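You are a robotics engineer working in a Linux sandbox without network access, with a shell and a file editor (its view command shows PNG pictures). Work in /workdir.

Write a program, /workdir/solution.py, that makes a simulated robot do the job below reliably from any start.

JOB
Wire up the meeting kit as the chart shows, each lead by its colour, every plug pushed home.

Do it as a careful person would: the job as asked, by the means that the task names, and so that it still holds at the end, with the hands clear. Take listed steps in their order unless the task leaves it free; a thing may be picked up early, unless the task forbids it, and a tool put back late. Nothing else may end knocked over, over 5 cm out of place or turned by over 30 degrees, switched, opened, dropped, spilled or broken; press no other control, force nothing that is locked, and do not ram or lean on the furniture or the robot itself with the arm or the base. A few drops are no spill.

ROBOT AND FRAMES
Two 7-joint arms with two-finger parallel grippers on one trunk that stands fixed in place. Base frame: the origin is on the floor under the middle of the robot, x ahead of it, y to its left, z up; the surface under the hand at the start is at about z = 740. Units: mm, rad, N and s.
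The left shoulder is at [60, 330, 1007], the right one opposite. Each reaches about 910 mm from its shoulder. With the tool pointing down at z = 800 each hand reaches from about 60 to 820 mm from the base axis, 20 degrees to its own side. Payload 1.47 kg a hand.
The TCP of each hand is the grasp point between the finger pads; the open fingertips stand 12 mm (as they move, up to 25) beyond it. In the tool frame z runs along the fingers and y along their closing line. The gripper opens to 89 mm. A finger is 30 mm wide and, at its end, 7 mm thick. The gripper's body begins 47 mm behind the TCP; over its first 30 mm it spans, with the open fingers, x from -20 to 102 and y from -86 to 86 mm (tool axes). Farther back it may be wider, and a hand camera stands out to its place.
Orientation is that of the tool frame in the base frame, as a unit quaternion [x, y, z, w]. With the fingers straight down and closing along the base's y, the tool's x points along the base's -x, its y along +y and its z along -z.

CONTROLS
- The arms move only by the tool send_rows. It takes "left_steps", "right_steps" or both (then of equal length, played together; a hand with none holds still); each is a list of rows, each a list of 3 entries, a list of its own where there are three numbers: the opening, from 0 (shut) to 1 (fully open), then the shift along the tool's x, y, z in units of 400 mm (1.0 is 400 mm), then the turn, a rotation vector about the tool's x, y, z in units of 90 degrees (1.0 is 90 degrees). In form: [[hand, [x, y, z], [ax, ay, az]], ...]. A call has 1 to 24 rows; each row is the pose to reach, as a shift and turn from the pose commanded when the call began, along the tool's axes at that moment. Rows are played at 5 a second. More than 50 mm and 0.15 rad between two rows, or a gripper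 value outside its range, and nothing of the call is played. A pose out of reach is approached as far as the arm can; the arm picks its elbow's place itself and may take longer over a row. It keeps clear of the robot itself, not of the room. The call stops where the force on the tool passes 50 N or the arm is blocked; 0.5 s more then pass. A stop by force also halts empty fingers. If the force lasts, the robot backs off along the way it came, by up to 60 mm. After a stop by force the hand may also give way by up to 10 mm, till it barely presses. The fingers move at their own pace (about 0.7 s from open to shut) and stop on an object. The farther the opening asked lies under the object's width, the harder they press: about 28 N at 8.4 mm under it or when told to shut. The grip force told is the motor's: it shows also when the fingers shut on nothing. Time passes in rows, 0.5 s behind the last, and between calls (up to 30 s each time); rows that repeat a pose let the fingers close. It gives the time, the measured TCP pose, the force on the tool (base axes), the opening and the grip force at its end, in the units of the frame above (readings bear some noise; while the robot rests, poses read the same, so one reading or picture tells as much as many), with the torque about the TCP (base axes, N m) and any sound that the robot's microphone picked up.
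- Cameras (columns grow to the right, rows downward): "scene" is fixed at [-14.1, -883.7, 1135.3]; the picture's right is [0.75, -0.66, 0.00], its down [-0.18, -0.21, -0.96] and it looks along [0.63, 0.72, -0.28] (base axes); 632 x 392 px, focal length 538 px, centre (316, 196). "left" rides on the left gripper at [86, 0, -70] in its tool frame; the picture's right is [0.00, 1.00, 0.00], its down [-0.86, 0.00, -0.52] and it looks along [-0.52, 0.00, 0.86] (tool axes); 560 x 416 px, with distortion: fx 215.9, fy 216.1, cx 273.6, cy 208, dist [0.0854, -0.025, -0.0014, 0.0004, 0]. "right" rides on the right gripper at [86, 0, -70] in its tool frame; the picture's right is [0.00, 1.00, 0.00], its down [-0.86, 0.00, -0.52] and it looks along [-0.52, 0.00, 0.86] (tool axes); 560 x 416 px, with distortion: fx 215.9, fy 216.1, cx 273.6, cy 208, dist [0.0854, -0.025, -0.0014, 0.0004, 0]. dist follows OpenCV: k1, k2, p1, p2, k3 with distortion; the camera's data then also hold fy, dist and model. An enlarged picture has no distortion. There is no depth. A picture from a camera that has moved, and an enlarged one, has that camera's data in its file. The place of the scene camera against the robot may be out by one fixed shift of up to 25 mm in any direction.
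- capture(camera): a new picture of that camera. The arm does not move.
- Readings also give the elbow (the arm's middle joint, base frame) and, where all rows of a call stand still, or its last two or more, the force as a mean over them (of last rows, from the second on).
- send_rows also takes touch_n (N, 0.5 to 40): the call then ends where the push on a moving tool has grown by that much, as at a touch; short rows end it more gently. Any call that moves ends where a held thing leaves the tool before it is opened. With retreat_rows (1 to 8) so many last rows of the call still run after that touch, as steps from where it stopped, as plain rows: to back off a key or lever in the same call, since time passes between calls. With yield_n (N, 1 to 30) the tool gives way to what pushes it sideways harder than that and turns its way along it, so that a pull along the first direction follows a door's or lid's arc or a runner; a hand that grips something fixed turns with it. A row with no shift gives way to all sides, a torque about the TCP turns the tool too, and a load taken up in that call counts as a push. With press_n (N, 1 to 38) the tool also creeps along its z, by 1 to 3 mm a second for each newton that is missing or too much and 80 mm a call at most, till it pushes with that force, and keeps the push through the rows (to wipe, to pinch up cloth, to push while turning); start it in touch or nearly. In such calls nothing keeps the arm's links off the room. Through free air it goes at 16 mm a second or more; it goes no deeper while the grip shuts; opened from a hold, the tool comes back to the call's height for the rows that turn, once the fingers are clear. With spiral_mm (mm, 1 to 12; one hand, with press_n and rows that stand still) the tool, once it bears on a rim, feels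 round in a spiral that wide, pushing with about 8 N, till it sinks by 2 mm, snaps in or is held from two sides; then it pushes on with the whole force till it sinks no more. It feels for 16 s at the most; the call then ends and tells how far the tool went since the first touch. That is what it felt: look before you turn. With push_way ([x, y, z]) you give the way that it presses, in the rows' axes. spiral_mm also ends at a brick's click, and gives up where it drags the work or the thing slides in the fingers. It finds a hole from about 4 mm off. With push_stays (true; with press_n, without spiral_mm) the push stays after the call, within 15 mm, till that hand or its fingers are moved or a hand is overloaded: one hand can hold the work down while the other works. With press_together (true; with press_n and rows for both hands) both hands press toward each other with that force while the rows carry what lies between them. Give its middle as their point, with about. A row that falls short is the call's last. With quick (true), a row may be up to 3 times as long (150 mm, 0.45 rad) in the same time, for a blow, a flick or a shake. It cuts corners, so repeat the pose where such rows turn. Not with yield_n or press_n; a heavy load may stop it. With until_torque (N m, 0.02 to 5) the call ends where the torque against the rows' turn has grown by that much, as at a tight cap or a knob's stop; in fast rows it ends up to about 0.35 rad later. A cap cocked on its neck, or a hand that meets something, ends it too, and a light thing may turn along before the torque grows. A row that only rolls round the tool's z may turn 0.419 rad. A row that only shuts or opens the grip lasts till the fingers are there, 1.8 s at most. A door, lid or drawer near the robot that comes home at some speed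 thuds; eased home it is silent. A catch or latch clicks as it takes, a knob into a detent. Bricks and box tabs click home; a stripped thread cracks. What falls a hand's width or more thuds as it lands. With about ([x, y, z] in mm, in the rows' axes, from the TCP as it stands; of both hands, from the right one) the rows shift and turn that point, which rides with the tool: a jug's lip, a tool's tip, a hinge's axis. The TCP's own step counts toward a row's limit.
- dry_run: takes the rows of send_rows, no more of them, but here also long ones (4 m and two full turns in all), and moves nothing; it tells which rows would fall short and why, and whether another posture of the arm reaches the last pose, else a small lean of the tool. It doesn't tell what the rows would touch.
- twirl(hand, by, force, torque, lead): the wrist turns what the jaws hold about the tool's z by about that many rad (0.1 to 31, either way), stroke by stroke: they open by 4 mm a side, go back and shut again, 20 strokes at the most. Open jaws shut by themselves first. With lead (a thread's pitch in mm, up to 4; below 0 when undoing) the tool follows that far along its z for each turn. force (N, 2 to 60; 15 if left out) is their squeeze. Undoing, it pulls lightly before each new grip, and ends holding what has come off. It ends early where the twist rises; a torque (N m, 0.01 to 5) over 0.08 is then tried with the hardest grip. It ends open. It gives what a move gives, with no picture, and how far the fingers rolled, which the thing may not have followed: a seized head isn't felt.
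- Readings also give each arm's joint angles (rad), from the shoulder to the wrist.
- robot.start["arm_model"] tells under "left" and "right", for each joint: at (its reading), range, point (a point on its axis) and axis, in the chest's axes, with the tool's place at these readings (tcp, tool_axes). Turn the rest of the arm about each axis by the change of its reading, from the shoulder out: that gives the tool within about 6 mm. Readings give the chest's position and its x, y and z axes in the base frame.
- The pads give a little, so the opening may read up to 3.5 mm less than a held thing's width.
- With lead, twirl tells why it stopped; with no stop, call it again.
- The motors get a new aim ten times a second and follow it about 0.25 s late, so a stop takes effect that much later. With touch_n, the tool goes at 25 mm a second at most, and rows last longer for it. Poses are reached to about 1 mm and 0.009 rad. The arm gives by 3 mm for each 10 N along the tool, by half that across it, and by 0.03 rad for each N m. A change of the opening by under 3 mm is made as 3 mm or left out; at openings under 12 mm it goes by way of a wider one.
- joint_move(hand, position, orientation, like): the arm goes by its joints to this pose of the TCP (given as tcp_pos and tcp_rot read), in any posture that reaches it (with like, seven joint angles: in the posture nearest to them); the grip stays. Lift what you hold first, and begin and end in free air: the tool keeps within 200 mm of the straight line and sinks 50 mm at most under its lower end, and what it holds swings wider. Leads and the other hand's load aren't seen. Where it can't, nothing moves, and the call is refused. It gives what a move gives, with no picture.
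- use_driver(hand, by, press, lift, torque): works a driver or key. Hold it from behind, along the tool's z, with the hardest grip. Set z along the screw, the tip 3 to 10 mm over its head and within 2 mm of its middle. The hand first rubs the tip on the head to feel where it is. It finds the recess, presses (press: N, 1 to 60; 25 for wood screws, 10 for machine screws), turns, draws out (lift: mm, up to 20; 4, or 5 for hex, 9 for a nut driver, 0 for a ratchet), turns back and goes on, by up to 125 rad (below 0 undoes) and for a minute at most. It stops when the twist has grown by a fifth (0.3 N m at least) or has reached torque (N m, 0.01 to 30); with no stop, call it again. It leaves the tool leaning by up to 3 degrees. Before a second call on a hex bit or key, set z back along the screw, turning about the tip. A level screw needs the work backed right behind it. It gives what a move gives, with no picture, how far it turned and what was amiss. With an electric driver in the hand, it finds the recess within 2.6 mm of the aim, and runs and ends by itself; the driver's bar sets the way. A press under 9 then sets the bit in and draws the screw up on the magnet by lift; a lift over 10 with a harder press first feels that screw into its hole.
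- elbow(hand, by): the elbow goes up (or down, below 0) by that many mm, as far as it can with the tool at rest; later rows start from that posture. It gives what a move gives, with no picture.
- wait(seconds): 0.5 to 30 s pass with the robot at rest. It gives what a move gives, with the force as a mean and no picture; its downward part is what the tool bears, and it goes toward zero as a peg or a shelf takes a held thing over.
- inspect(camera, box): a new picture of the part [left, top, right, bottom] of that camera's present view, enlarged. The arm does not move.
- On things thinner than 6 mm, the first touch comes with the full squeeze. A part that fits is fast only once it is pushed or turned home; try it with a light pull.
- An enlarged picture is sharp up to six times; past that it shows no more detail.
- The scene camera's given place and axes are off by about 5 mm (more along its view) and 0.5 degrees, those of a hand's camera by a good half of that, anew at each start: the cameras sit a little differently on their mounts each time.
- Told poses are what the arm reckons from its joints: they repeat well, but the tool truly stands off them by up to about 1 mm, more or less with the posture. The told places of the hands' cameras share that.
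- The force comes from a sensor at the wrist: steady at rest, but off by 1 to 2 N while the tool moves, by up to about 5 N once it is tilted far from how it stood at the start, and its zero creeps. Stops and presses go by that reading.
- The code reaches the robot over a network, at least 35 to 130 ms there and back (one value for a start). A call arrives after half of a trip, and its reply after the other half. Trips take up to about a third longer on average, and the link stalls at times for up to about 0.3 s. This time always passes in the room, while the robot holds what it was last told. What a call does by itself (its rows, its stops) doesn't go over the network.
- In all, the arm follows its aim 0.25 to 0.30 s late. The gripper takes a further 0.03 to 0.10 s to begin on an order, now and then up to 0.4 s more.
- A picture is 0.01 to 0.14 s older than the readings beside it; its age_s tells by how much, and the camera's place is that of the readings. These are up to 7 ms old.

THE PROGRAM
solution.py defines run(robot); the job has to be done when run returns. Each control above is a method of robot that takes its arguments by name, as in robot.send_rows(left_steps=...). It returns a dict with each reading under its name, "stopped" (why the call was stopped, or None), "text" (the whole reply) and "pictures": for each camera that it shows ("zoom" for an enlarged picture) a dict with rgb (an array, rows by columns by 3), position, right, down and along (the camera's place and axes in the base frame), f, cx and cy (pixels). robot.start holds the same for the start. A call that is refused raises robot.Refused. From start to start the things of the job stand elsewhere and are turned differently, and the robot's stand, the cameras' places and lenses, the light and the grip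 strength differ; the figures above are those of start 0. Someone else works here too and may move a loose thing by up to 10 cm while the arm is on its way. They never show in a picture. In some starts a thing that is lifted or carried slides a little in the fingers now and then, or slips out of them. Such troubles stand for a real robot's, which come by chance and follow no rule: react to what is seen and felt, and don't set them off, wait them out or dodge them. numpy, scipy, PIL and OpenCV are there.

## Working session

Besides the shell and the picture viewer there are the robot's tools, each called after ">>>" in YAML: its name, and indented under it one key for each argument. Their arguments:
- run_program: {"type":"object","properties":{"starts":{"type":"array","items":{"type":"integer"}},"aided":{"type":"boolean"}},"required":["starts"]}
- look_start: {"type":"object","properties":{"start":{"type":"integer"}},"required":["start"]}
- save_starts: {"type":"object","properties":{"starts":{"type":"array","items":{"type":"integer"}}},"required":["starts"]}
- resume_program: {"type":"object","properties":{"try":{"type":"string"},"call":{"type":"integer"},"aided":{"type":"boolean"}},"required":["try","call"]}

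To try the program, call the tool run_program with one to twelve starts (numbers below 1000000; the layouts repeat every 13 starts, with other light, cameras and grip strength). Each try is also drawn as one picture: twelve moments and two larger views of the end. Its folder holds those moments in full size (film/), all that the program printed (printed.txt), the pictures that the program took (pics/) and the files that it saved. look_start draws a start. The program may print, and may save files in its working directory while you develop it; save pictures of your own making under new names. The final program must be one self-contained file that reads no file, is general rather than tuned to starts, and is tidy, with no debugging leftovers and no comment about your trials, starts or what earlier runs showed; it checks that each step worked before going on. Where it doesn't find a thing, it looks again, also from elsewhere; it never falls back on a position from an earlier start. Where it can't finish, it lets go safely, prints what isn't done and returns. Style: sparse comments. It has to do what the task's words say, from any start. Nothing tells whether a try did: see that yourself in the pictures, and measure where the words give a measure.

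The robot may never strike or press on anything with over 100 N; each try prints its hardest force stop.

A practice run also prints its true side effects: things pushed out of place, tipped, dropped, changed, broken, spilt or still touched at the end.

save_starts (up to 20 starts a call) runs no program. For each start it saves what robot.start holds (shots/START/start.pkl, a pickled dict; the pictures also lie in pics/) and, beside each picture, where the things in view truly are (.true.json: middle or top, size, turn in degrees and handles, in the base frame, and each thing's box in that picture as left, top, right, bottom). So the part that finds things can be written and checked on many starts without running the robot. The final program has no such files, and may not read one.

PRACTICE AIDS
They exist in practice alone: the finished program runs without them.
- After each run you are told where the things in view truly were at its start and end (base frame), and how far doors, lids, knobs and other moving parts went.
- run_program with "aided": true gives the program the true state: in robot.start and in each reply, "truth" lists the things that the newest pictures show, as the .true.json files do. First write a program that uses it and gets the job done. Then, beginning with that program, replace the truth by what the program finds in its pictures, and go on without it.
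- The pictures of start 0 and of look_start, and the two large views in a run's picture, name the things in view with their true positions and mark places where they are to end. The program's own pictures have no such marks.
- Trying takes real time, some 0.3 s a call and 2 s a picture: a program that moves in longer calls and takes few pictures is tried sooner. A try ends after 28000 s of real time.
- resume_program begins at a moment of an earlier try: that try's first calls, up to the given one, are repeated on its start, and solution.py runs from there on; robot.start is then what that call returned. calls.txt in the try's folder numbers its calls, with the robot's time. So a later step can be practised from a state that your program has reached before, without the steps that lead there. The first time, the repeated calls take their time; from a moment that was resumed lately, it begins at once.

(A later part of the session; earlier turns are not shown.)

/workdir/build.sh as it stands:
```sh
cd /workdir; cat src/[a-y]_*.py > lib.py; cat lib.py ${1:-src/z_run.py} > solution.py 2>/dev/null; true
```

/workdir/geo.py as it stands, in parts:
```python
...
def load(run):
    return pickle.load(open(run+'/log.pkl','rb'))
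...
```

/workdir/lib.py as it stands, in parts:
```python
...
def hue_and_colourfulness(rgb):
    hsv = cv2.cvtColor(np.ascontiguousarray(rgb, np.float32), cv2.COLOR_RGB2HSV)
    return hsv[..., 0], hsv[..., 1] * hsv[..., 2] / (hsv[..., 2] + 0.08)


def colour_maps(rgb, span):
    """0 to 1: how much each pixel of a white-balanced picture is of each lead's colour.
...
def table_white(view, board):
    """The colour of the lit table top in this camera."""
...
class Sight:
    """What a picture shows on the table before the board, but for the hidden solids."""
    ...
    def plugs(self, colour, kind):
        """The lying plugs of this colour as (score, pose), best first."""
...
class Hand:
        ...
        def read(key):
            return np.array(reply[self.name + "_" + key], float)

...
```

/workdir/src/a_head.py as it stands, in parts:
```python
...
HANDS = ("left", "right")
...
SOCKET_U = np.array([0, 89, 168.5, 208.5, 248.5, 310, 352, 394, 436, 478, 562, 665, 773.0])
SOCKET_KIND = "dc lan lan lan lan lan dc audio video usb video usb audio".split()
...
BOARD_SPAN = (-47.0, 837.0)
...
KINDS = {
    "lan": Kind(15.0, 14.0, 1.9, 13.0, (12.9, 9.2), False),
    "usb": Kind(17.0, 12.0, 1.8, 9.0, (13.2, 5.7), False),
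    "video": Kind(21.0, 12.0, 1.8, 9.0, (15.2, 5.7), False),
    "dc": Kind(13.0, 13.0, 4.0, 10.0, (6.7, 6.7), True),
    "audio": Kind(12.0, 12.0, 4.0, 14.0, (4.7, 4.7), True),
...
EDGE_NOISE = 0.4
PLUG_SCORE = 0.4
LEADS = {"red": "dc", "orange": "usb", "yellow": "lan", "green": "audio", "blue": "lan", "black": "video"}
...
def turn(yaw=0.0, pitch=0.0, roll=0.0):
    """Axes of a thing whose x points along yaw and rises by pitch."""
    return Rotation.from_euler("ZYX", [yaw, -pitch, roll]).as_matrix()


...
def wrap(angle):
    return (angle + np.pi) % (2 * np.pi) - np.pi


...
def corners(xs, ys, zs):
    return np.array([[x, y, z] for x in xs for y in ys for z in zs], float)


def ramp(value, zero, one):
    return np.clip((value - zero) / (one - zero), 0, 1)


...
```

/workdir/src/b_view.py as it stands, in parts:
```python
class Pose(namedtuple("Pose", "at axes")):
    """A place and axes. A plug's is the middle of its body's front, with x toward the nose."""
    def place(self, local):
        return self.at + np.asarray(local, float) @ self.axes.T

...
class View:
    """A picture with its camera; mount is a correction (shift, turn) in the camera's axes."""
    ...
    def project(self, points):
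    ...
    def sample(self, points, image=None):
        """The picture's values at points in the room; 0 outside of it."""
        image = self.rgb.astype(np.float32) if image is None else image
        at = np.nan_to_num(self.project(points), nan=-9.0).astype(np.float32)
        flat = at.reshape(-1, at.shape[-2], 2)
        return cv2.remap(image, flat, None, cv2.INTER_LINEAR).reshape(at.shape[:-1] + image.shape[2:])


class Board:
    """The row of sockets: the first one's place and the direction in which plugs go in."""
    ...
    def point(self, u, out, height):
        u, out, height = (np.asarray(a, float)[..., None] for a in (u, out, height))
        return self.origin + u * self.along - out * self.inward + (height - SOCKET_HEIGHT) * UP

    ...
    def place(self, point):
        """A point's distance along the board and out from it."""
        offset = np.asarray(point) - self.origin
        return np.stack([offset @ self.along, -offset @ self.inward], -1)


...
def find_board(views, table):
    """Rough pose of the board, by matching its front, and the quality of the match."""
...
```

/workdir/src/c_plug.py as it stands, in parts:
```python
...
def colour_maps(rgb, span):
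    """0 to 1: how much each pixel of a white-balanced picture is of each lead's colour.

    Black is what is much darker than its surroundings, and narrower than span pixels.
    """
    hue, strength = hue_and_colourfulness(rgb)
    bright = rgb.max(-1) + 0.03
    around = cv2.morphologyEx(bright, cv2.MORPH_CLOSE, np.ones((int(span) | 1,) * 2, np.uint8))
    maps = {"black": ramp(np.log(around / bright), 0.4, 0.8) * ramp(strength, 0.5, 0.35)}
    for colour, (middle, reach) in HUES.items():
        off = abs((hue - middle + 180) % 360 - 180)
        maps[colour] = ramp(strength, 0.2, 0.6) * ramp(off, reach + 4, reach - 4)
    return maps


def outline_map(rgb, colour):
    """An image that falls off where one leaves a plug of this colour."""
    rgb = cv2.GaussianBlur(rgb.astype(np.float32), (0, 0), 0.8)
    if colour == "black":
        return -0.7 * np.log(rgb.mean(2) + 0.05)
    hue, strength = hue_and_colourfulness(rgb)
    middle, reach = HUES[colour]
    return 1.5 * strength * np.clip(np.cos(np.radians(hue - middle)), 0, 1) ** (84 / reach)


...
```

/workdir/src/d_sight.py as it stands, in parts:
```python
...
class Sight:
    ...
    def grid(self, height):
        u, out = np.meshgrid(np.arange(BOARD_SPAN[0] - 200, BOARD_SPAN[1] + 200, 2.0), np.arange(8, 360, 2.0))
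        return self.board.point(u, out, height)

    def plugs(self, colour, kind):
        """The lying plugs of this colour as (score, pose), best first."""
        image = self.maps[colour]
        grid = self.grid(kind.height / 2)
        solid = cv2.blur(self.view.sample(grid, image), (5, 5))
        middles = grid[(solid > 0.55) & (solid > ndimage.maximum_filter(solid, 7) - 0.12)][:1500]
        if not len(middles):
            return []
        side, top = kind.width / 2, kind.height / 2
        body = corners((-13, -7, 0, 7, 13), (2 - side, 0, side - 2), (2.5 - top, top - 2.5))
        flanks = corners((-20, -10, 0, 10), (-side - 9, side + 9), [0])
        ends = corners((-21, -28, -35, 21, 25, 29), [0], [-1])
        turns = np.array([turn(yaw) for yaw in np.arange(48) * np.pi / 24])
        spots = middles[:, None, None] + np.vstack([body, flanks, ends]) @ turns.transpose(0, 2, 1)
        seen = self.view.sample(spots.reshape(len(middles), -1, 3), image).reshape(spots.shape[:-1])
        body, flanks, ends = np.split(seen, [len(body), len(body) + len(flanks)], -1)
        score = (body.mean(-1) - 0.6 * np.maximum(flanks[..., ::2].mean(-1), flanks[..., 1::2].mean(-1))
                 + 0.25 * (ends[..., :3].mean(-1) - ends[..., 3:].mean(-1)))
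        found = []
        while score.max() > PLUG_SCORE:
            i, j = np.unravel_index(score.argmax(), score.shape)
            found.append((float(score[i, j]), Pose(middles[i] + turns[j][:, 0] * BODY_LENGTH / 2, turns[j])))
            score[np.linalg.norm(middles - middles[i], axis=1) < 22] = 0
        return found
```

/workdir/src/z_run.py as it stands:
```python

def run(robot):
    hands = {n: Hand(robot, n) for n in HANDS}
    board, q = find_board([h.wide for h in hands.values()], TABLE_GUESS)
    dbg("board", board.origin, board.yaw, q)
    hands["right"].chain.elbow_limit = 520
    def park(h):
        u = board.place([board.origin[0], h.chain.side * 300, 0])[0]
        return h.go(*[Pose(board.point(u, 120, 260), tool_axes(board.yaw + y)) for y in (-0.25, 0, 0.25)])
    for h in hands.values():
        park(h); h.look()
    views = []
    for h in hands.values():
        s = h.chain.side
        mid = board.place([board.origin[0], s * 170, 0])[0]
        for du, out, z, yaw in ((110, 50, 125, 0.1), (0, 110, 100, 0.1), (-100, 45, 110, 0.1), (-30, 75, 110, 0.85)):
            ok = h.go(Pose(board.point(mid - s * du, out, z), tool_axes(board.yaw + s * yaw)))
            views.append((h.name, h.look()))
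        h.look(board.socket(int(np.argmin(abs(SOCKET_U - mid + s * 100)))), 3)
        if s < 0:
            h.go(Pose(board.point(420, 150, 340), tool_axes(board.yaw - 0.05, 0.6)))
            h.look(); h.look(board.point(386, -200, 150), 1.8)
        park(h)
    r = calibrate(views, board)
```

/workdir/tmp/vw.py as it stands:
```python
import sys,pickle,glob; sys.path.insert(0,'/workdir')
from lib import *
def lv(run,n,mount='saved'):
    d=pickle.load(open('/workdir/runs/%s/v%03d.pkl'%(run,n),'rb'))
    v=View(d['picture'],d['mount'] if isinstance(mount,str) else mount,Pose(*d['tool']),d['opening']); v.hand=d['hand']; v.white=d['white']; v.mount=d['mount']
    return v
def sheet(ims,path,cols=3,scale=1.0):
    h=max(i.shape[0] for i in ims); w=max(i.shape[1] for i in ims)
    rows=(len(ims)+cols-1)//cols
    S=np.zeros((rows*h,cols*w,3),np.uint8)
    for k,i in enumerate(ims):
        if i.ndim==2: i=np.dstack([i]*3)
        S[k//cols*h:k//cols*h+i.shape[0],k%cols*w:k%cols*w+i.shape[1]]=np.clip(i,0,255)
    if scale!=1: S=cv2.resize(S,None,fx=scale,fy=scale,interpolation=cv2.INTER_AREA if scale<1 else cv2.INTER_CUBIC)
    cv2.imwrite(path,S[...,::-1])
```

```bash
cd /workdir/tmp; cat > t_det.py <<'EOF'
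from vw import *
import json,os,time
def start_views(n):
    s=pickle.load(open('/workdir/shots/%d/start.pkl'%n,'rb'))
    vs={h:View(s['pictures'][h],None,Pose(np.array(s[h+'_tcp_pos']),Rotation.from_quat(s[h+'_tcp_rot']).as_matrix()),s[h+'_opening']) for h in HANDS}
    T={}
    for c in ('left','right','scene'):
        for t in json.load(open('/workdir/shots/%d/pics/000_%s.true.json'%(n,c)))['things']:
            if 'plug' in t['name']: T[tuple(t['centre'])]=t
    return vs,list(T.values())
if __name__=='__main__':
  B=pickle.load(open('B.pkl','rb')) if os.path.exists('B.pkl') else {}
  ims=[]
  for n in range(33):
    vs,T=start_views(n)
    if n not in B:
        b,q=find_board(list(vs.values()),740); B[n]=(b.origin,b.yaw,q); pickle.dump(B,open('B.pkl','wb'))
    b=Board(*B[n][:2])
    print('start',n,b.origin,b.yaw,round(B[n][2],2))
    for h,v in vs.items():
        t0=time.time()
        w=table_white(v,b); S=Sight(v,w,b); im=v.rgb.copy(); msg=''
        for c,k in LEADS.items():
            K=KINDS[k]
            F=S.plugs(c,K)
            for sc,p in F:
                mid=p.place([(K.nose-40)/2,0,0])
                tt=[t for t in T if t['name']==c+' plug']
                if tt:
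                    t=min(tt,key=lambda t:np.linalg.norm(mid-t['centre'])); e=np.linalg.norm(mid-t['centre']); dy=np.degrees(wrap(p.yaw-np.radians(t['yaw']+90)))
                    if e>15: msg+=' FALSE %s %.2f'%(c,sc)
                    elif abs(dy)>16 or sc<0.75 or e>8: msg+=' (%s %.2f e%.0f y%.0f)'%(c,sc,e,dy)
                else: msg+=' k%.2f@%d'%(sc,np.degrees(p.yaw))
                a,z=v.project(p.place([[-30,0,0],[12,0,0]]))
                cv2.arrowedLine(im,tuple(a.astype(int)),tuple(z.astype(int)),(255,0,255) if sc>0.7 else (0,255,255),1,tipLength=0.3)
            for t in T:
                if t['name']==c+' plug':
                    px=v.project(np.array(t['centre']))
                    if np.isfinite(px).all() and 12<px[0]<548 and 15<px[1]<400 and S.usable[int(px[1]),int(px[0])]>0 and not any(np.linalg.norm(p.at-t['centre'])<25 for _,p in F): msg+=' MISS %s %s'%(c,px.round())
        print('  ',h,w,'%.2fs'%(time.time()-t0),msg)
        ims.append(im[:280])
  for k in range(0,len(ims),18): sheet(ims[k:k+18],'det%d.png'%(k//18),cols=3)
EOF
python t_det.py
```

```text
start 0 [656. 304. 768.] 1.6653345369377348e-16 0.79
   left [169.84 167.03 163.7 ] 0.30s  (orange 1.10 e8 y-2) (green 0.52 e8 y1) k1.16@0 k0.85@172 k0.54@-97 k0.53@-172 k0.51@7 k0.50@89 k0.48@7 k0.47@7 k0.45@7 k0.44@7 k0.43@172 k0.43@7 k0.42@172 k0.41@180 k0.41@180 k0.41@7
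   right [164.95 162.56 159.65] 0.32s  (red 1.02 e12 y0) (red 0.86 e8 y0) (yellow 1.14 e10 y7) (yellow 0.99 e14 y7) FALSE yellow 0.68 (green 0.53 e4 y1) MISS green [323. 226.] (blue 1.12 e13 y0) (blue 1.05 e10 y3) FALSE blue 0.72 FALSE blue 0.60 FALSE blue 0.58 FALSE blue 0.56 FALSE blue 0.51 k1.19@0 k1.12@0 k0.85@89 k0.74@112 k0.69@-67 k0.64@-97 k0.55@-90 k0.53@-112 k0.50@-15 k0.45@82 k0.43@-97
start 1 [604. 308. 768.] 1.6653345369377348e-16 0.75
   left [170.   164.56 156.58] 0.23s  (green 0.54 e7 y0) (blue 0.93 e9 y0) k1.17@-15 k0.69@157 k0.55@7 k0.50@-172 k0.49@172 k0.48@7 k0.48@-172 k0.47@75 k0.47@7 k0.47@180 k0.46@165 k0.42@-172
   right [156.77 149.02 140.59] 0.22s  (red 0.74 e5 y-130) (green 0.54 e2 y-5) MISS green [294. 208.] k1.15@-15 k1.06@-15 k0.50@-97 k0.50@75 k0.40@-90
start 2 [700. 354. 768.] 1.6653345369377348e-16 0.81
   left [180.17 192.06 195.96] 0.59s  (red 0.73 e3 y-0) (green 0.47 e5 y-5) MISS green [150. 196.] (blue 0.95 e8 y4) (blue 0.86 e9 y-4) FALSE blue 0.76 k1.21@0 k1.21@-82 k1.16@-22 k1.05@82 k1.04@82 k1.00@105 k1.00@119 k0.95@119 k0.90@119 k0.87@112 k0.87@105 k0.85@165 k0.69@-59 k0.60@-105 k0.59@59 k0.57@97 k0.57@-82 k0.54@29 k0.49@97 k0.48@180 k0.48@180 k0.47@-150 k0.43@82 k0.42@-7 k0.42@0 k0.42@-172 k0.40@7
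   right [133.92 135.56 132.17] 0.32s  FALSE red 0.66 FALSE red 0.60 (green 0.45 e7 y-5) MISS green [318. 187.] k1.14@-7 k1.13@-15 k1.01@-67 k0.98@89 k0.91@89 k0.83@-105 k0.77@119 k0.76@-97 k0.72@0 k0.71@-15 k0.67@97 k0.63@-105 k0.61@105 k0.58@-97 k0.58@-75 k0.55@75 k0.49@29 k0.48@150 k0.46@-150
start 3 [500. 454. 768.] 1.6653345369377348e-16 0.53
   left [156.72 153.51 143.78] 0.18s  (red 0.86 e9 y-0) (green 0.54 e2 y3) k0.86@-7 k0.42@0 k0.41@-172
   right [119.71 116.48 108.08] 0.20s  FALSE yellow 0.63 (green 0.70 e2 y3) MISS green [326. 103.] k1.25@-15 k1.12@-15
start 4 [648. 356. 768.] 1.6653345369377348e-16 0.82
   left [161.78 165.66 168.75] 0.26s  (red 0.75 e5 y-2) (green 0.46 e4 y0) k1.14@-22 k0.78@150 k0.77@97 k0.72@-75 k0.60@-75 k0.55@-82 k0.54@-75 k0.50@172 k0.49@-172 k0.49@0 k0.49@7 k0.47@-7 k0.46@7 k0.44@-172 k0.42@-7
   right [145.93 147.56 150.23] 0.22s  (green 0.65 e7 y2) (green 0.53 e5 y0) (blue 1.05 e9 y2) FALSE blue 0.70 k1.22@-22 k1.14@-22
start 5 [596. 310. 768.] 1.6653345369377348e-16 0.81
   left [165.72 168.89 164.52] 0.23s  (green 0.55 e8 y-3) k1.23@15 k0.77@-172 k0.49@-172 k0.43@0 k0.41@180
   right [155.97 148.33 138.75] 0.24s  FALSE orange 0.50 FALSE orange 0.45 (yellow 1.15 e9 y1) (yellow 1.15 e8 y1) (green 0.52 e4 y-3) MISS green [302. 210.] (blue 1.05 e8 y-1) k1.19@15 k1.19@15 k0.74@-172 k0.60@119 k0.59@-172 k0.53@-59 k0.43@82 k0.43@-7 k0.41@-90 k0.41@105
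start 6 [648. 306. 768.] 1.6653345369377348e-16 0.78
   left [177.44 184.44 183.13] 0.25s  (green 0.48 e4 y0) k1.22@7 k0.72@-165 k0.55@0 k0.47@172 k0.45@0 k0.45@172 k0.44@7 k0.44@89 k0.40@-172
   right [162.08 167.22 165.34] 0.24s  (green 0.57 e6 y-5) (green 0.53 e4 y0) k1.23@7 k1.16@7 k0.60@97 k0.55@-82 k0.44@127 k0.43@172
start 7 [700. 306. 768.] 1.6653345369377348e-16 0.81
   left [157.12 163.92 162.34] 0.46s  (green 0.53 e4 y-0) FALSE blue 0.51 k1.21@22 k1.11@22 k0.84@82 k0.81@97 k0.81@-97 k0.77@82 k0.77@-105 k0.76@112 k0.72@-82 k0.68@-97 k0.63@75 k0.62@97 k0.59@-75 k0.57@-157 k0.56@-150 k0.51@82 k0.48@-97 k0.47@7 k0.47@0 k0.45@172 k0.42@-172 k0.42@-165 k0.41@-172 k0.40@-172 k0.40@-172
   right [132.1  134.88 133.62] 0.25s  FALSE yellow 0.95 FALSE yellow 0.90 FALSE yellow 0.51 (green 0.63 e2 y-5) (green 0.61 e2 y-0) k1.21@22 k1.19@22 k0.83@-165 k0.80@89 k0.71@-97 k0.60@82 k0.59@-75 k0.57@75 k0.55@-82 k0.51@89 k0.44@89 k0.44@180 k0.43@-90
start 8 [700. 304. 768.] 1.6653345369377348e-16 0.83
   left [188.22 189.16 186.26] 0.31s  (red 0.72 e1 y0) (green 0.44 e3 y-0) (blue 0.86 e9 y-4) k1.18@29 k0.91@-90 k0.86@112 k0.78@127 k0.71@82 k0.66@97 k0.63@-67 k0.56@-157 k0.45@-7 k0.44@7 k0.43@0 k0.43@180 k0.43@-7 k0.41@-172 k0.41@-172
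   right [164.54 170.14 172.44] 0.26s  (red 0.71 e4 y0) (green 0.41 e4 y-2) MISS green [317. 239.] k1.07@29 k1.07@-59 k1.02@29 k1.01@89 k0.94@127 k0.83@-67 k0.59@-75 k0.57@127 k0.45@89 k0.44@97
start 9 [648. 452. 768.] 1.6653345369377348e-16 0.72
   left [135.21 129.59 120.01] 0.26s  (green 0.59 e4 y4) k0.65@0 k0.56@180 k0.55@-82 k0.54@-7 k0.54@-165 k0.54@-7 k0.53@-172 k0.53@-172 k0.52@-165 k0.51@82 k0.51@-165 k0.49@-105 k0.48@89 k0.48@15 k0.45@180 k0.45@105
   right [132.77 135.99 131.26] 0.25s  (yellow 1.05 e10 y4) (green 0.62 e6 y-3) (green 0.49 e5 y4) k1.22@7 k1.14@7 k0.50@7 k0.45@172
start 10 [696. 304. 768.] 1.6653345369377348e-16 0.75
   left [150.53 151.68 147.17] 0.40s  (red 0.77 e9 y-3) (orange 1.01 e9 y0) (yellow 0.87 e8 y1) (green 0.48 e8 y-2) k1.17@37 k0.91@-82 k0.81@112 k0.77@-90 k0.75@112 k0.71@97 k0.65@127 k0.59@89 k0.59@-52 k0.58@0 k0.56@112 k0.55@-157 k0.54@-172 k0.53@-7 k0.52@172 k0.51@-7 k0.49@-172 k0.48@-172 k0.48@-7 k0.47@-105 k0.46@-75 k0.43@45 k0.42@-105 k0.41@7
   right [159.37 157.95 154.  ] 0.28s  FALSE red 0.60 (green 0.50 e7 y-2) MISS green [291. 225.] FALSE blue 0.64 FALSE blue 0.62 FALSE blue 0.60 FALSE blue 0.53 FALSE blue 0.48 k1.17@22 k1.15@37 k0.98@-67 k0.94@89 k0.81@-67 k0.79@89 k0.72@105 k0.71@-105 k0.69@97 k0.68@-97 k0.59@135 k0.59@-97 k0.59@59 k0.58@89 k0.50@-97 k0.45@105 k0.43@172 k0.42@-112
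start 11 [596. 306. 768.] 1.6653345369377348e-16 0.78
   left [146.84 152.38 153.21] 0.25s  (red 0.77 e11 y4) (green 0.62 e4 y-0) k1.22@7 k0.87@180 k0.51@-172 k0.45@0 k0.43@180 k0.42@7
   right [152.94 156.04 155.44] 0.24s  (green 0.44 e6 y-0) MISS green [325. 131.] (blue 0.82 e9 y-124) FALSE blue 0.52 k1.17@7 k1.10@7 k0.66@172 k0.64@0 k0.54@-15 k0.53@89 k0.52@-97 k0.45@75
start 12 [700. 352. 768.] 1.6653345369377348e-16 0.84
   left [136.35 140.32 139.33] 0.57s  (orange 0.90 e4 y138) (green 0.49 e5 y-1) k1.22@-22 k1.17@-22 k0.99@-67 k0.96@82 k0.93@-97 k0.91@150 k0.87@82 k0.82@97 k0.82@150 k0.81@82 k0.57@0 k0.55@45 k0.50@52 k0.49@7 k0.49@-30 k0.48@7 k0.48@-172 k0.46@172 k0.46@172 k0.45@67 k0.45@165 k0.44@7 k0.43@-172 k0.43@-165
   right [142.41 143.69 143.22] 0.34s  (orange 0.50 e12 y2) FALSE yellow 0.95 MISS green [326. 224.] k1.08@-22 k1.06@-15 k0.96@-67 k0.94@89 k0.83@119 k0.76@172 k0.72@-97 k0.64@0 k0.64@119 k0.60@-120 k0.57@-75 k0.54@67 k0.43@97
start 13 [652. 304. 768.] 1.6653345369377348e-16 0.78
   left [158.62 164.41 165.52] 0.27s  (green 0.53 e3 y1) k1.16@0 k0.87@172 k0.57@89 k0.54@-97 k0.50@-172 k0.47@0 k0.46@7 k0.45@172 k0.43@7 k0.42@180 k0.42@-172 k0.41@180
   right [154.68 156.66 155.04] 0.28s  FALSE yellow 0.62 (green 0.60 e6 y1) MISS green [301. 223.] FALSE blue 0.75 FALSE blue 0.61 FALSE blue 0.58 FALSE blue 0.51 k1.14@0 k0.83@0 k0.61@89 k0.54@89 k0.51@-97 k0.48@-90
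start 14 [596. 306. 768.] 1.6653345369377348e-16 0.74
   left [133.95 132.54 127.38] 0.24s  (green 0.50 e5 y0) k1.15@-15 k0.62@0 k0.55@150 k0.52@-172 k0.51@172 k0.50@172 k0.50@-172 k0.50@180 k0.49@7 k0.48@-7 k0.46@172
   right [167.22 161.56 147.  ] 0.20s  (yellow 0.77 e13 y-112) (green 0.69 e4 y-5) (green 0.58 e8 y0) k1.20@-15 k1.09@-15
start 15 [704. 356. 768.] 1.6653345369377348e-16 0.77
   left [153.84 152.06 148.59] 0.50s  (green 0.42 e6 y2) (blue 0.87 e8 y4) k1.19@-15 k1.09@-82 k1.01@119 k1.00@-7 k0.97@97 k0.83@97 k0.83@-82 k0.75@-97 k0.69@112 k0.62@105 k0.55@0 k0.55@172 k0.54@180 k0.53@7 k0.52@172 k0.52@7 k0.50@7 k0.43@-172 k0.42@29 k0.42@-165
   right [186.02 182.31 175.72] 0.31s  FALSE red 0.60 (orange 0.56 e11 y-3) (yellow 1.05 e8 y6) (yellow 0.94 e12 y8) MISS green [306. 174.] MISS green [137. 231.] (blue 0.97 e13 y4) (blue 0.94 e11 y4) k1.09@-7 k1.08@-15 k0.95@89 k0.87@-67 k0.84@89 k0.74@-82 k0.68@119 k0.66@-97 k0.58@-97 k0.56@-7 k0.56@97 k0.56@-105 k0.55@-75 k0.54@82 k0.54@112 k0.53@112 k0.49@165 k0.47@-105 k0.45@97 k0.44@75 k0.41@-105
start 16 [504. 456. 768.] 1.6653345369377348e-16 0.48
   left [129.16 133.25 129.6 ] 0.21s  (green 0.57 e3 y-4) k0.97@135 k0.83@-22 k0.64@-30 k0.49@7 k0.41@-172
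   right [165.32 163.22 155.1 ] 0.22s  MISS green [345.  63.] (blue 0.81 e10 y174) k1.25@-15 k1.03@-22 k0.77@172 k0.62@-82 k0.61@82 k0.58@-82 k0.43@-90
start 17 [652. 356. 768.] 1.6653345369377348e-16 0.73
   left [141.88 145.13 149.14] 0.27s  (orange 1.13 e8 y0) (orange 0.81 e5 y129) (green 0.56 e7 y0) k1.15@-22 k0.88@135 k0.50@52 k0.46@172 k0.45@7 k0.45@0 k0.43@-172 k0.42@-7 k0.42@-105 k0.41@-172 k0.41@7
   right [145.36 150.   152.86] 0.30s  FALSE yellow 0.79 (green 0.60 e0 y-5) (green 0.47 e3 y0) k1.19@-22 k1.13@-22 k0.55@-82 k0.53@0 k0.53@89 k0.41@89
start 18 [603.88 306.48 768.  ] -0.012499999999999845 0.66
   left [ 97.62 101.27  98.01] 0.18s  (green 0.72 e6 y4) k0.69@0 k0.56@172 k0.55@180 k0.54@-172 k0.53@-172 k0.52@-172 k0.51@-165 k0.50@7 k0.48@-165 k0.44@180
   right [133.01 135.17 126.3 ] 0.23s  FALSE orange 0.54 FALSE orange 0.51 (yellow 1.19 e8 y1) (green 0.49 e9 y-3) MISS green [319. 199.] k1.15@15 k1.14@15 k0.56@119 k0.53@-172 k0.51@97 k0.47@97 k0.45@82 k0.44@-90 k0.42@7
start 19 [648. 306. 768.] 1.6653345369377348e-16 0.77
   left [160.21 158.44 152.97] 0.35s  (green 0.53 e1 y0) k1.24@7 k0.85@180 k0.58@89 k0.53@172 k0.52@0 k0.50@172 k0.48@-150 k0.48@7 k0.47@172 k0.46@7 k0.46@7 k0.46@7 k0.45@7 k0.41@-172 k0.41@-172
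   right [123.45 126.03 128.15] 0.30s  FALSE red 0.59 (orange 1.05 e8 y4) FALSE orange 0.49 (green 0.49 e8 y-5) MISS green [308. 200.] k1.16@7 k1.06@7 k0.61@89 k0.58@-90 k0.54@97
start 20 [700. 304. 768.] 1.6653345369377348e-16 0.81
   left [165.98 157.48 144.8 ] 0.46s  (green 0.50 e4 y-0) k1.22@22 k1.06@22 k0.99@-97 k0.93@82 k0.86@-165 k0.83@97 k0.79@82 k0.75@-67 k0.72@89 k0.67@-105 k0.60@-157 k0.58@-97 k0.58@-90 k0.51@0 k0.51@-165 k0.50@172 k0.48@-7 k0.47@7 k0.47@7 k0.47@172 k0.46@7 k0.45@-172 k0.44@-172
   right [121.78 136.25 138.14] 0.25s  FALSE yellow 0.83 (green 0.59 e2 y-5) MISS green [286. 231.] FALSE blue 0.65 FALSE blue 0.63 FALSE blue 0.62 k1.16@22 k0.97@82 k0.94@-97 k0.88@119 k0.80@-90 k0.75@89 k0.75@-97 k0.69@-97 k0.67@59 k0.66@89 k0.66@-120 k0.60@82 k0.59@-75
start 21 [699.82 301.28 768.  ] -0.012499999999999845 0.76
   left [191.19 192.76 189.88] 0.27s  (green 0.58 e7 y-0) k1.20@29 k0.73@-157 k0.63@89 k0.50@7 k0.47@-157 k0.44@-97 k0.43@172 k0.42@172 k0.41@82
   right [139.99 147.99 150.56] 0.36s  (red 0.94 e13 y0) (yellow 1.07 e8 y1) (green 0.59 e10 y-2) (green 0.47 e7 y-0) (blue 1.14 e9 y-0) FALSE blue 0.53 k1.20@29 k1.01@-67 k0.95@82 k0.86@-97 k0.84@89 k0.63@-90 k0.62@119 k0.58@-75 k0.58@-7 k0.57@82 k0.54@-105 k0.52@97 k0.52@75 k0.52@-82 k0.45@105 k0.44@-157
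start 22 [648. 454. 768.] 1.6653345369377348e-16 0.82
   left [138.38 135.84 130.33] 0.22s  (red 1.03 e9 y2) (green 0.60 e2 y-3) k1.25@0 k0.86@172 k0.55@-172 k0.47@0 k0.47@0
   right [123.25 122.25 116.28] 0.28s  FALSE yellow 0.57 (green 0.68 e6 y-3) (green 0.54 e2 y4) k1.22@0 k1.20@7 k0.76@0 k0.70@180 k0.55@-97 k0.52@89 k0.46@-150
start 23 [692.27 302.68 768.  ] 0.012500000000000178 0.8
   left [150.92 157.5  153.01] 0.51s  (green 0.57 e5 y-2) k1.21@37 k0.95@-90 k0.94@15 k0.87@82 k0.85@82 k0.78@82 k0.77@-90 k0.74@-52 k0.68@89 k0.67@112 k0.66@-82 k0.62@-150 k0.55@52 k0.54@-105 k0.50@29 k0.49@7 k0.49@-135 k0.48@-75 k0.47@0 k0.46@75 k0.45@172 k0.45@172 k0.45@165 k0.44@-127 k0.43@-172 k0.42@172 k0.40@7
   right [140.66 142.62 136.94] 0.19s  (green 0.66 e2 y5) k1.21@37 k1.20@22
start 24 [600. 302. 768.] 1.6653345369377348e-16 0.79
   left [140.48 141.09 130.24] 0.24s  (green 0.61 e2 y-0) k1.22@7 k0.63@180 k0.52@-172 k0.46@7 k0.44@7 k0.42@172 k0.42@180 k0.41@0 k0.41@-172
   right [132.94 130.94 124.82] 0.25s  FALSE yellow 0.64 (green 0.54 e5 y-0) MISS green [305. 123.] k1.20@7 k1.18@7 k0.47@180 k0.45@7
start 25 [696. 358. 768.] 1.6653345369377348e-16 0.84
   left [150.9  152.02 152.22] 0.39s  (green 0.46 e3 y-1) k1.20@-22 k1.14@-22 k1.06@-82 k0.97@82 k0.89@150 k0.86@112 k0.84@142 k0.77@89 k0.72@89 k0.72@-67 k0.64@97 k0.60@-97 k0.51@67 k0.46@52 k0.43@-90 k0.43@150 k0.41@7 k0.41@-172 k0.41@-127
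   right [141.63 142.49 141.41] 0.26s  FALSE red 0.56 FALSE orange 0.68 FALSE yellow 0.94 MISS green [331. 227.] (blue 0.83 e6 y-126) k1.10@-22 k1.10@-15 k1.02@-67 k1.00@89 k0.87@89 k0.78@-67 k0.75@-112 k0.75@119 k0.67@-90 k0.65@59 k0.58@180 k0.57@89 k0.57@105 k0.55@-75 k0.51@75 k0.51@97 k0.44@-90
start 26 [652. 304. 768.] 1.6653345369377348e-16 0.82
   left [156.78 163.03 162.11] 0.24s  (green 0.56 e2 y1) k1.19@0 k0.83@172 k0.77@165 k0.60@-97 k0.56@-90 k0.54@89 k0.54@82 k0.51@-172 k0.48@0
   right [151.05 151.35 148.98] 0.23s  (red 0.74 e1 y0) FALSE yellow 0.62 (green 0.52 e5 y-7) MISS green [292. 218.] FALSE blue 0.63 FALSE blue 0.57 FALSE blue 0.52 k1.05@0 k0.88@0 k0.52@0 k0.52@-90 k0.49@180
start 27 [604. 302. 768.] 1.6653345369377348e-16 0.75
   left [166.38 166.44 162.84] 0.24s  (green 0.44 e5 y-7) (blue 0.87 e10 y-7) k1.22@-15 k1.15@-15 k0.84@157 k0.75@157 k0.65@-112 k0.58@75 k0.53@67
   right [158.   160.11 153.65] 0.23s  (green 0.50 e8 y-5) MISS green [311. 212.] k1.12@-15 k0.93@-15 k0.58@75 k0.55@-97 k0.50@172 k0.49@-97 k0.45@-90 k0.42@0 k0.41@7
start 28 [704. 352. 768.] 1.6653345369377348e-16 0.82
   left [146.59 143.92 137.85] 0.46s  (green 0.52 e5 y2) (blue 0.94 e10 y-4) k1.22@-15 k0.96@-97 k0.86@82 k0.85@150 k0.83@97 k0.82@-67 k0.82@105 k0.67@-67 k0.65@105 k0.62@7 k0.61@-105 k0.56@-90 k0.55@180 k0.54@-7 k0.53@-172 k0.53@-7 k0.53@-172 k0.52@7 k0.51@180 k0.50@172 k0.49@7 k0.46@37 k0.45@-75
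   right [142.06 149.   145.74] 0.42s  (green 0.53 e5 y-5) MISS green [310. 173.] k1.20@-7 k1.16@-15 k1.15@89 k1.02@-105 k1.02@-67 k0.98@89 k0.94@-82 k0.92@97 k0.89@-97 k0.88@119 k0.77@105 k0.69@67 k0.69@-105 k0.66@-82 k0.60@75 k0.58@-97 k0.50@89 k0.49@-82 k0.45@89 k0.42@29
start 29 [500. 454. 768.] 1.6653345369377348e-16 0.39
   left [160.78 159.05 153.91] 0.16s  k0.56@-7 k0.51@172 k0.46@-7 k0.41@0
   right [168.69 170.59 169.7 ] 0.18s  (yellow 0.78 e12 y-107) (green 0.72 e2 y-4) MISS green [327. 104.] k1.23@-15 k0.82@-7 k0.72@172 k0.41@-97
start 30 [652. 356. 768.] 1.6653345369377348e-16 0.83
   left [185.84 185.31 183.85] 0.26s  (green 0.46 e8 y-7) (blue 0.87 e9 y2) (blue 0.87 e9 y-5) k1.15@-22 k0.77@82 k0.76@150 k0.73@-97 k0.71@82 k0.62@-97 k0.58@-82 k0.47@172 k0.44@0 k0.44@7 k0.43@-7 k0.43@172 k0.43@-172 k0.42@7
   right [161.88 161.55 162.4 ] 0.21s  FALSE red 0.51 (yellow 1.15 e9 y2) (green 0.51 e2 y-5) MISS green [297. 209.] (blue 1.00 e9 y2) k1.13@-22 k0.98@-22
start 31 [600. 302. 768.] 1.6653345369377348e-16 0.83
   left [148.53 150.94 144.01] 0.27s  (green 0.53 e6 y-3) k1.22@15 k0.82@-172 k0.59@7 k0.54@-7 k0.52@7 k0.51@-7 k0.50@-165 k0.50@-7 k0.50@-172 k0.49@-172 k0.45@-172 k0.45@-75
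   right [139.81 140.72 133.72] 0.22s  FALSE orange 0.58 FALSE orange 0.55 (green 0.61 e1 y-3) (green 0.52 e4 y4) k1.21@15 k1.19@15 k0.54@127 k0.51@119 k0.43@97 k0.42@-82
start 32 [648. 306. 768.] 1.6653345369377348e-16 0.79
   left [146.03 146.59 139.  ] 0.25s  (orange 0.84 e9 y4) (green 0.46 e7 y0) k1.19@7 k0.60@180 k0.52@0 k0.51@-172 k0.44@7 k0.42@172 k0.41@180 k0.41@15
   right [142.19 145.74 142.  ] 0.19s  (green 0.59 e4 y-5) (green 0.54 e2 y0) k1.24@7 k1.23@7 k0.76@-165
```

```bash
cd /workdir/tmp; python - <<'EOF'
from t_det import *
B=pickle.load(open('B.pkl','rb'))
ims=[]
for n,h in ((0,'left'),(2,'left'),(7,'right'),(12,'right')):
    vs,T=start_views(n); v=vs[h]; b=Board(*B[n][:2]); w=table_white(v,b); S=Sight(v,w,b)
    hue,st=hue_and_colourfulness(S.rgb)
    ims+=[v.rgb[:270],np.dstack([S.maps['black'],S.maps['green'],S.maps['blue']])[:270]*255,st[:270]*255]
    for t in T:
        px=v.project(np.array(t['centre']))
        if np.isfinite(px).all() and 0<px[0]<559 and 0<px[1]<400:
            x,y=px.round().astype(int); print(n,t['name'],v.rgb[y,x],'%.0f %.2f'%(hue[y,x],st[y,x]),end=' | ')
    print()
sheet(ims,'s.png')
EOF
```

```text
0 red plug [135  46  44] 1 0.60 | 0 red plug [70 31 28] 4 0.49 | 0 blue plug [ 31  54 114] 224 0.66 | 0 blue plug [30 51 99] 222 0.63 | 0 yellow plug [179 146  44] 46 0.69 | 0 yellow plug [187 155  66] 45 0.59 | 0 green plug [31 57 35] 132 0.38 | 0 orange plug [96 47 22] 20 0.67 | 
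2 red plug [147  61  64] 359 0.56 | 2 red plug [150  66  73] 356 0.54 | 2 blue plug [ 46  82 158] 221 0.62 | 2 blue plug [ 47  90 176] 220 0.65 | 2 yellow plug [184 165  64] 46 0.63 | 2 yellow plug [191 172  74] 46 0.60 | 2 green plug [ 76 141 100] 137 0.38 | 2 green plug [ 71 136  99] 141 0.40 | 2 orange plug [196 114  76] 18 0.60 | 2 orange plug [201 121  88] 16 0.56 | 
7 red plug [100  36  37] 359 0.59 | 7 blue plug [24 47 95] 221 0.67 | 7 yellow plug [138 114  29] 46 0.74 | 7 yellow plug [135 112  25] 46 0.76 | 7 green plug [31 68 43] 139 0.46 | 7 green plug [ 47 100  68] 144 0.47 | 7 orange plug [146  83  53] 19 0.60 | 7 orange plug [147  80  48] 19 0.63 | 
12 red plug [127  47  49] 358 0.58 | 12 blue plug [ 38  65 125] 222 0.64 | 12 blue plug [ 39  66 130] 222 0.64 | 12 yellow plug [153 127  37] 46 0.71 | 12 yellow plug [17 13  1] 45 0.56 | 12 green plug [ 47 101  65] 140 0.48 | 12 green plug [38 83 51] 137 0.47 | 12 orange plug [158  86  54] 18 0.62 | 12 orange plug [154  84  53] 18 0.61 | 
```

View /workdir/tmp/s.png

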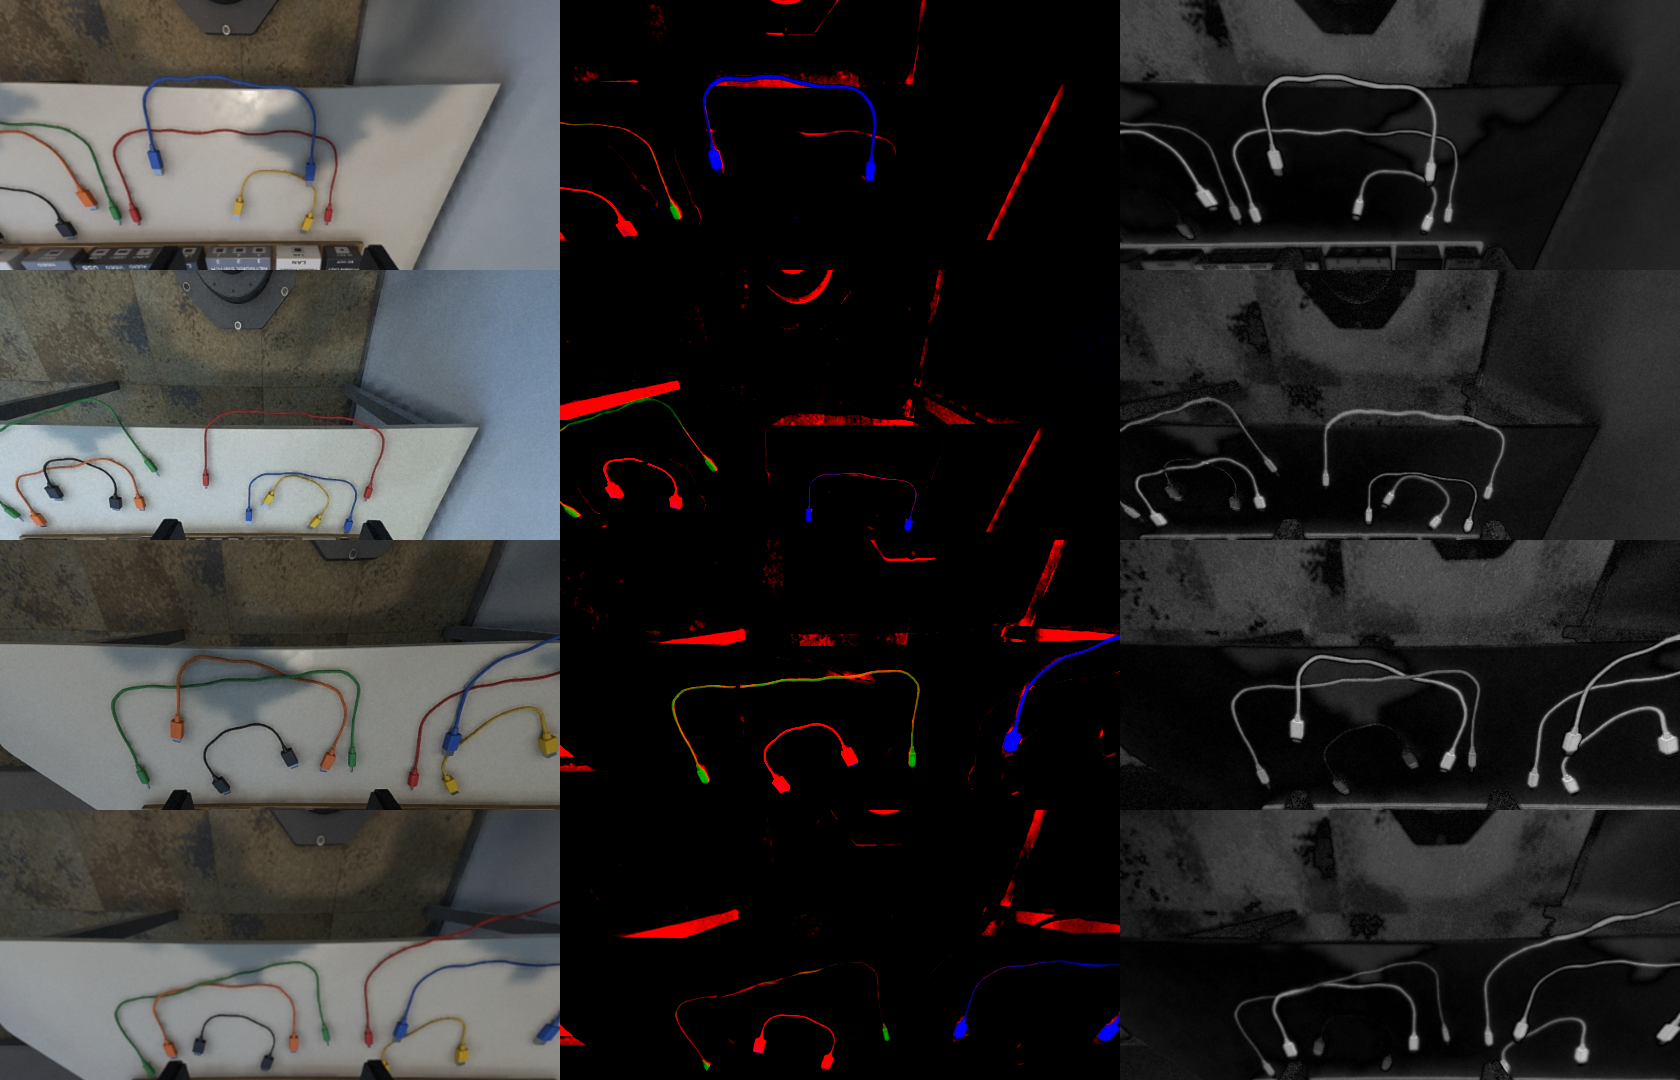

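```bash
cd /workdir; python - <<'EOF'
s=open('src/c_plug.py').read()
a=s.index('    maps = {"black"'); b=s.index('def outline_map')
s=s[:a]+'''    maps = {}
    for colour, (middle, reach, level) in HUES.items():
        off = abs((hue - middle + 180) % 360 - 180)
        maps[colour] = ramp(strength / level, 0.35, 0.8) * ramp(off, reach + 3, reach - 3)
    plain = ramp(strength, 0.45, 0.3) * (1 - maps["green"])
    maps["black"] = ramp(np.log(around / bright), 0.4, 0.8) * ramp(around, 0.35, 0.5) * plain
    return maps


'''+s[b:]
s=s.replace('''    middle, reach = HUES[colour]
    return 1.5 * strength * np.clip''','''    middle, reach, level = HUES[colour]
    return strength / level * np.clip''').replace("(84 / reach)","(70 / reach)")
open('src/c_plug.py','w').write(s)
s=open('src/a_head.py').read()
a=s.index('HUES = '); b=s.index('\n',a)
s=s[:a]+'''# Each colour's hue, how far that may be off (degrees), and its saturation.
HUES = {"red": (356, 14, 0.57), "orange": (21, 11, 0.6), "yellow": (48, 15, 0.66),
        "green": (135, 40, 0.42), "blue": (222, 35, 0.64)}'''+s[b:]
s=s.replace("PLUG_SCORE = 0.4","PLUG_SCORE = 0.45")
open('src/a_head.py','w').write(s)
s=open('src/d_sight.py').read()
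a=s.index('        flanks = corners'); b=s.index('        found = []')
s=s[:a]+'''        rest = np.vstack([corners((-20, -10, 0, 10), [-side - 9], [0]), corners((-20, -10, 0, 10), [side + 9], [0]),
                          corners((-21, -26, -31, -36), [0], [-1]), corners((21, 24, 27, 30), [0], [0]),
                          corners((-27, -33), (-8, 8), [-1])])
        turns = np.array([turn(yaw) for yaw in np.arange(48) * np.pi / 24])
        spots = middles[:, None, None] + np.vstack([rest, body]) @ turns.transpose(0, 2, 1)
        seen = self.view.sample(spots.reshape(len(middles), -1, 3), image).reshape(spots.shape[:-1])
        left, right, tail, nose, neck, body = (part.mean(-1) for part in np.split(seen, [4, 8, 12, 16, 20], -1))
        score = body - 0.5 * np.maximum(left, right) - 0.5 * nose + 0.25 * tail - 0.3 * neck
'''+s[b:]
s=s.replace("np.arange(BOARD_SPAN[0] - 200, BOARD_SPAN[1] + 200, 2.0), np.arange(8, 360, 2.0)","np.arange(BOARD_SPAN[0] - 90, BOARD_SPAN[1] + 140, 2.0), np.arange(8, 300, 2.0)")
open('src/d_sight.py','w').write(s)
EOF
bash build.sh; cd tmp; cat > t_det2.py <<'EOF'
from t_det import *
B=pickle.load(open('B.pkl','rb'))
true={c:[] for c in LEADS}; false={c:[] for c in LEADS}; bad=[]
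for n in range(33):
    vs,T=start_views(n); b=Board(*B[n][:2])
    for h,v in vs.items():
        S=Sight(v,table_white(v,b),b)
        for c,k in LEADS.items():
            K=KINDS[k]; F=S.plugs(c,K)
            tt=[t for t in T if t['name']==c+' plug']
            for r,(sc,p) in enumerate(F):
                mid=p.place([(K.nose-40)/2,0,0]); far=np.linalg.norm((mid-v.origin)[:2])
                if c=='black':
                    u,o=b.place(mid); (true if 420<u<720 and o<200 and abs(p.yaw)<0.8 else false)[c].append((round(sc,2),n,h[0],int(u),int(o))); continue
                if not tt: continue
                t=min(tt,key=lambda t:np.linalg.norm(mid-t['centre'])); e=np.linalg.norm(mid-t['centre']); dy=np.degrees(wrap(p.yaw-np.radians(t['yaw']+90)))
                (true if e<15 and abs(dy)<20 else false)[c].append((round(sc,2),n,h[0],int(e),int(dy),int(far)))
            for t in tt:
                px=v.project(np.array(t['centre']))
                if np.isfinite(px).all() and 12<px[0]<548 and 15<px[1]<400 and S.usable[int(px[1]),int(px[0])]>0 and not any(np.linalg.norm(p.at-t['centre'])<25 for _,p in F): bad.append((n,h,c))
for c in LEADS:
    print(c,len(true[c]),'low',sorted(true[c])[:4]); print('   false',len(false[c]),sorted(false[c])[::-1][:6])
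print(bad)
EOF
python t_det2.py
```

```text
red 106 low [(0.85, 27, 'r', 4, 11, 592), (0.89, 8, 'r', 3, 0, 377), (0.93, 8, 'l', 1, 0, 336), (0.93, 10, 'l', 8, -2, 344)]
   false 69 [(0.8, 1, 'r', 3, -138, 548), (0.78, 19, 'r', 172, -83, 195), (0.77, 23, 'l', 192, 94, 179), (0.75, 30, 'r', 175, -92, 226), (0.73, 32, 'l', 178, -91, 130), (0.72, 6, 'r', 182, 96, 222)]
orange 97 low [(0.6, 12, 'r', 14, 2, 328), (0.65, 15, 'r', 10, -2, 377), (0.93, 8, 'r', 3, 0, 264), (0.98, 8, 'r', 2, 0, 328)]
   false 23 [(0.95, 12, 'l', 2, 137, 616), (0.85, 17, 'l', 2, 122, 517), (0.77, 25, 'r', 15, -4, 323), (0.63, 19, 'r', 111, -71, 164), (0.6, 19, 'r', 126, 123, 143), (0.59, 6, 'r', 124, -86, 134)]
yellow 119 low [(0.92, 2, 'r', 2, 7, 541), (0.94, 4, 'l', 1, -5, 291), (0.95, 10, 'l', 8, 0, 267), (0.96, 30, 'l', 5, -5, 280)]
   false 19 [(0.82, 7, 'r', 20, -163, 390), (0.79, 29, 'r', 12, -107, 430), (0.76, 14, 'r', 12, -111, 380), (0.75, 7, 'r', 21, -163, 445), (0.73, 25, 'r', 21, -158, 458), (0.73, 20, 'r', 26, 173, 360)]
green 97 low [(0.58, 12, 'r', 11, -5, 410), (0.77, 8, 'r', 2, 6, 338), (0.81, 15, 'r', 2, 2, 168), (0.83, 1, 'r', 4, 0, 237)]
   false 14 [(0.7, 31, 'r', 190, 109, 133), (0.67, 28, 'r', 230, 92, 156), (0.66, 18, 'r', 189, 109, 133), (0.63, 2, 'r', 100, 9, 77), (0.61, 17, 'r', 128, 167, 233), (0.6, 24, 'r', 210, 89, 146)]
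blue 116 low [(0.92, 10, 'l', 3, 4, 177), (0.92, 15, 'l', 6, -3, 341), (0.93, 15, 'l', 8, 4, 368), (0.94, 8, 'l', 5, 0, 279)]
   false 53 [(0.84, 25, 'r', 5, -125, 549), (0.83, 16, 'r', 9, 173, 244), (0.83, 11, 'r', 8, -123, 515), (0.75, 2, 'l', 16, 176, 345), (0.74, 20, 'l', 16, 171, 248), (0.73, 25, 'l', 19, 173, 238)]
black 105 low [(0.53, 22, 'l', 561, 122), (0.54, 6, 'l', 672, 52), (0.62, 16, 'l', 698, 60), (0.66, 16, 'l', 578, 18)]
   false 186 [(0.95, 16, 'l', 565, 35), (0.92, 15, 'r', 298, 298), (0.9, 28, 'r', 298, 298), (0.89, 28, 'r', 201, 298), (0.87, 25, 'l', 566, 298), (0.86, 28, 'r', 761, 298)]
[(0, 'right', 'red'), (27, 'left', 'blue')]
```

```bash
cd /workdir; sed -i 's/np.arange(8, 300, 2.0)/np.arange(8, 276, 2.0)/' src/d_sight.py; cat > src/f_chart.py <<'EOF'


def line_ends(mask):
    """The two upper ends of the largest U in an upright mask, as (column, row)."""
    labels, count = ndimage.label(cv2.morphologyEx(mask, cv2.MORPH_CLOSE, np.ones((3, 3), np.uint8)))
    for label in np.argsort(-np.bincount(labels.ravel())[1:])[:5] + 1:
        rows, columns = np.nonzero(labels == label)
        middle, width, height = (columns.min() + columns.max()) / 2, np.ptp(columns), np.ptp(rows)
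        if min(width, height) < 12 or rows[abs(columns - middle) < 2].min() < rows.min() + height / 2:
            continue
        tips = [half & (rows <= rows[half].min() + 6) for half in (columns < middle, columns > middle)]
        if all(rows[tip].min() < rows.min() + height / 3 for tip in tips):
            return [(columns[tip].mean(), rows[tip].min()) for tip in tips]
    return []


def read_chart(view, white, board):
    """The colour that the chart leads to each socket, or None if it can't be read."""
    u, height = np.meshgrid(np.arange(-100.0, 900.0), np.arange(420.0, 50.0, -1))
    rgb = view.sample(board.point(u, -180, height)) / white
    maps = colour_maps(rgb, 25)
    ends = []
    for colour in HUES:
        thin = cv2.morphologyEx(maps[colour], cv2.MORPH_TOPHAT, np.ones((17, 17), np.uint8))
        ends += line_ends((thin > 0.5).astype(np.uint8))
    if len(ends) < 2 * len(HUES):
        return None
    columns, rows = np.array(ends).T
    row = np.polyfit(columns, rows, 1)

    # The chart draws the sockets at their true spacing; bend allows for its being seen aslant.
    def layout(first, last, bend):
        share = (SOCKET_U - SOCKET_U[first]) / (SOCKET_U[last] - SOCKET_U[first])
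        return columns.min() + np.ptp(columns) * share * (1 + bend) / (1 + bend * share)

    layouts = [layout(first, last, bend) for first in (0, 1) for last in (-2, -1) for bend in np.arange(-.3, .3, .005)]
    misses = [abs(ports[:, None] - columns).min(0).max() for ports in layouts]
    if min(misses) > 0.01 * np.ptp(columns) or abs(np.polyval(row, columns) - rows).max() > 6:
        return None
    wiring = {}
    for index, column in enumerate(layouts[np.argmin(misses)]):
        x, y = int(round(column)), int(np.polyval(row, column))
        shares = {colour: found[y + 6:y + 16, x - 1:x + 2].mean() for colour, found in maps.items()}
        if max(shares.values()) > 0.5:
            wiring[index] = max(shares, key=shares.get)
    for colour in maps:
        kinds = [SOCKET_KIND[index] for index in wiring if wiring[index] == colour]
        if len(kinds) != 2 or kinds[0] != kinds[1]:
            return None
    return wiring
EOF
bash build.sh; cd tmp; python - <<'EOF'
from vw import *
ims=[]
for r,b in (('006_start0',Board([651,304,768],0)),('006_start3',Board([498,454,768],0))):
    w=table_white(lv(r,2),b); v=lv(r,14)
    print(read_chart(v,w,b),read_chart(lv(r,13),w,b))
    u, height = np.meshgrid(np.arange(-100.0, 900.0), np.arange(420.0, 50.0, -1))
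    rgb=v.sample(board_pt:=b.point(u,-180,height)); m=colour_maps(rgb/w,25)
    ims+=[rgb[:,200:800],np.dstack([m['red']+m['yellow']+m['orange']+m['black'],m['green']+m['yellow']+m['orange']/2+m['black'],m['blue']+m['black']])[:,200:800]*255]
sheet(ims,'s.png',cols=2)
EOF
```

```text
{0: 'red', 1: 'yellow', 2: 'yellow', 3: 'blue', 5: 'blue', 6: 'red', 7: 'green', 8: 'black', 9: 'orange', 10: 'black', 11: 'orange', 12: 'green'} None
None None
```

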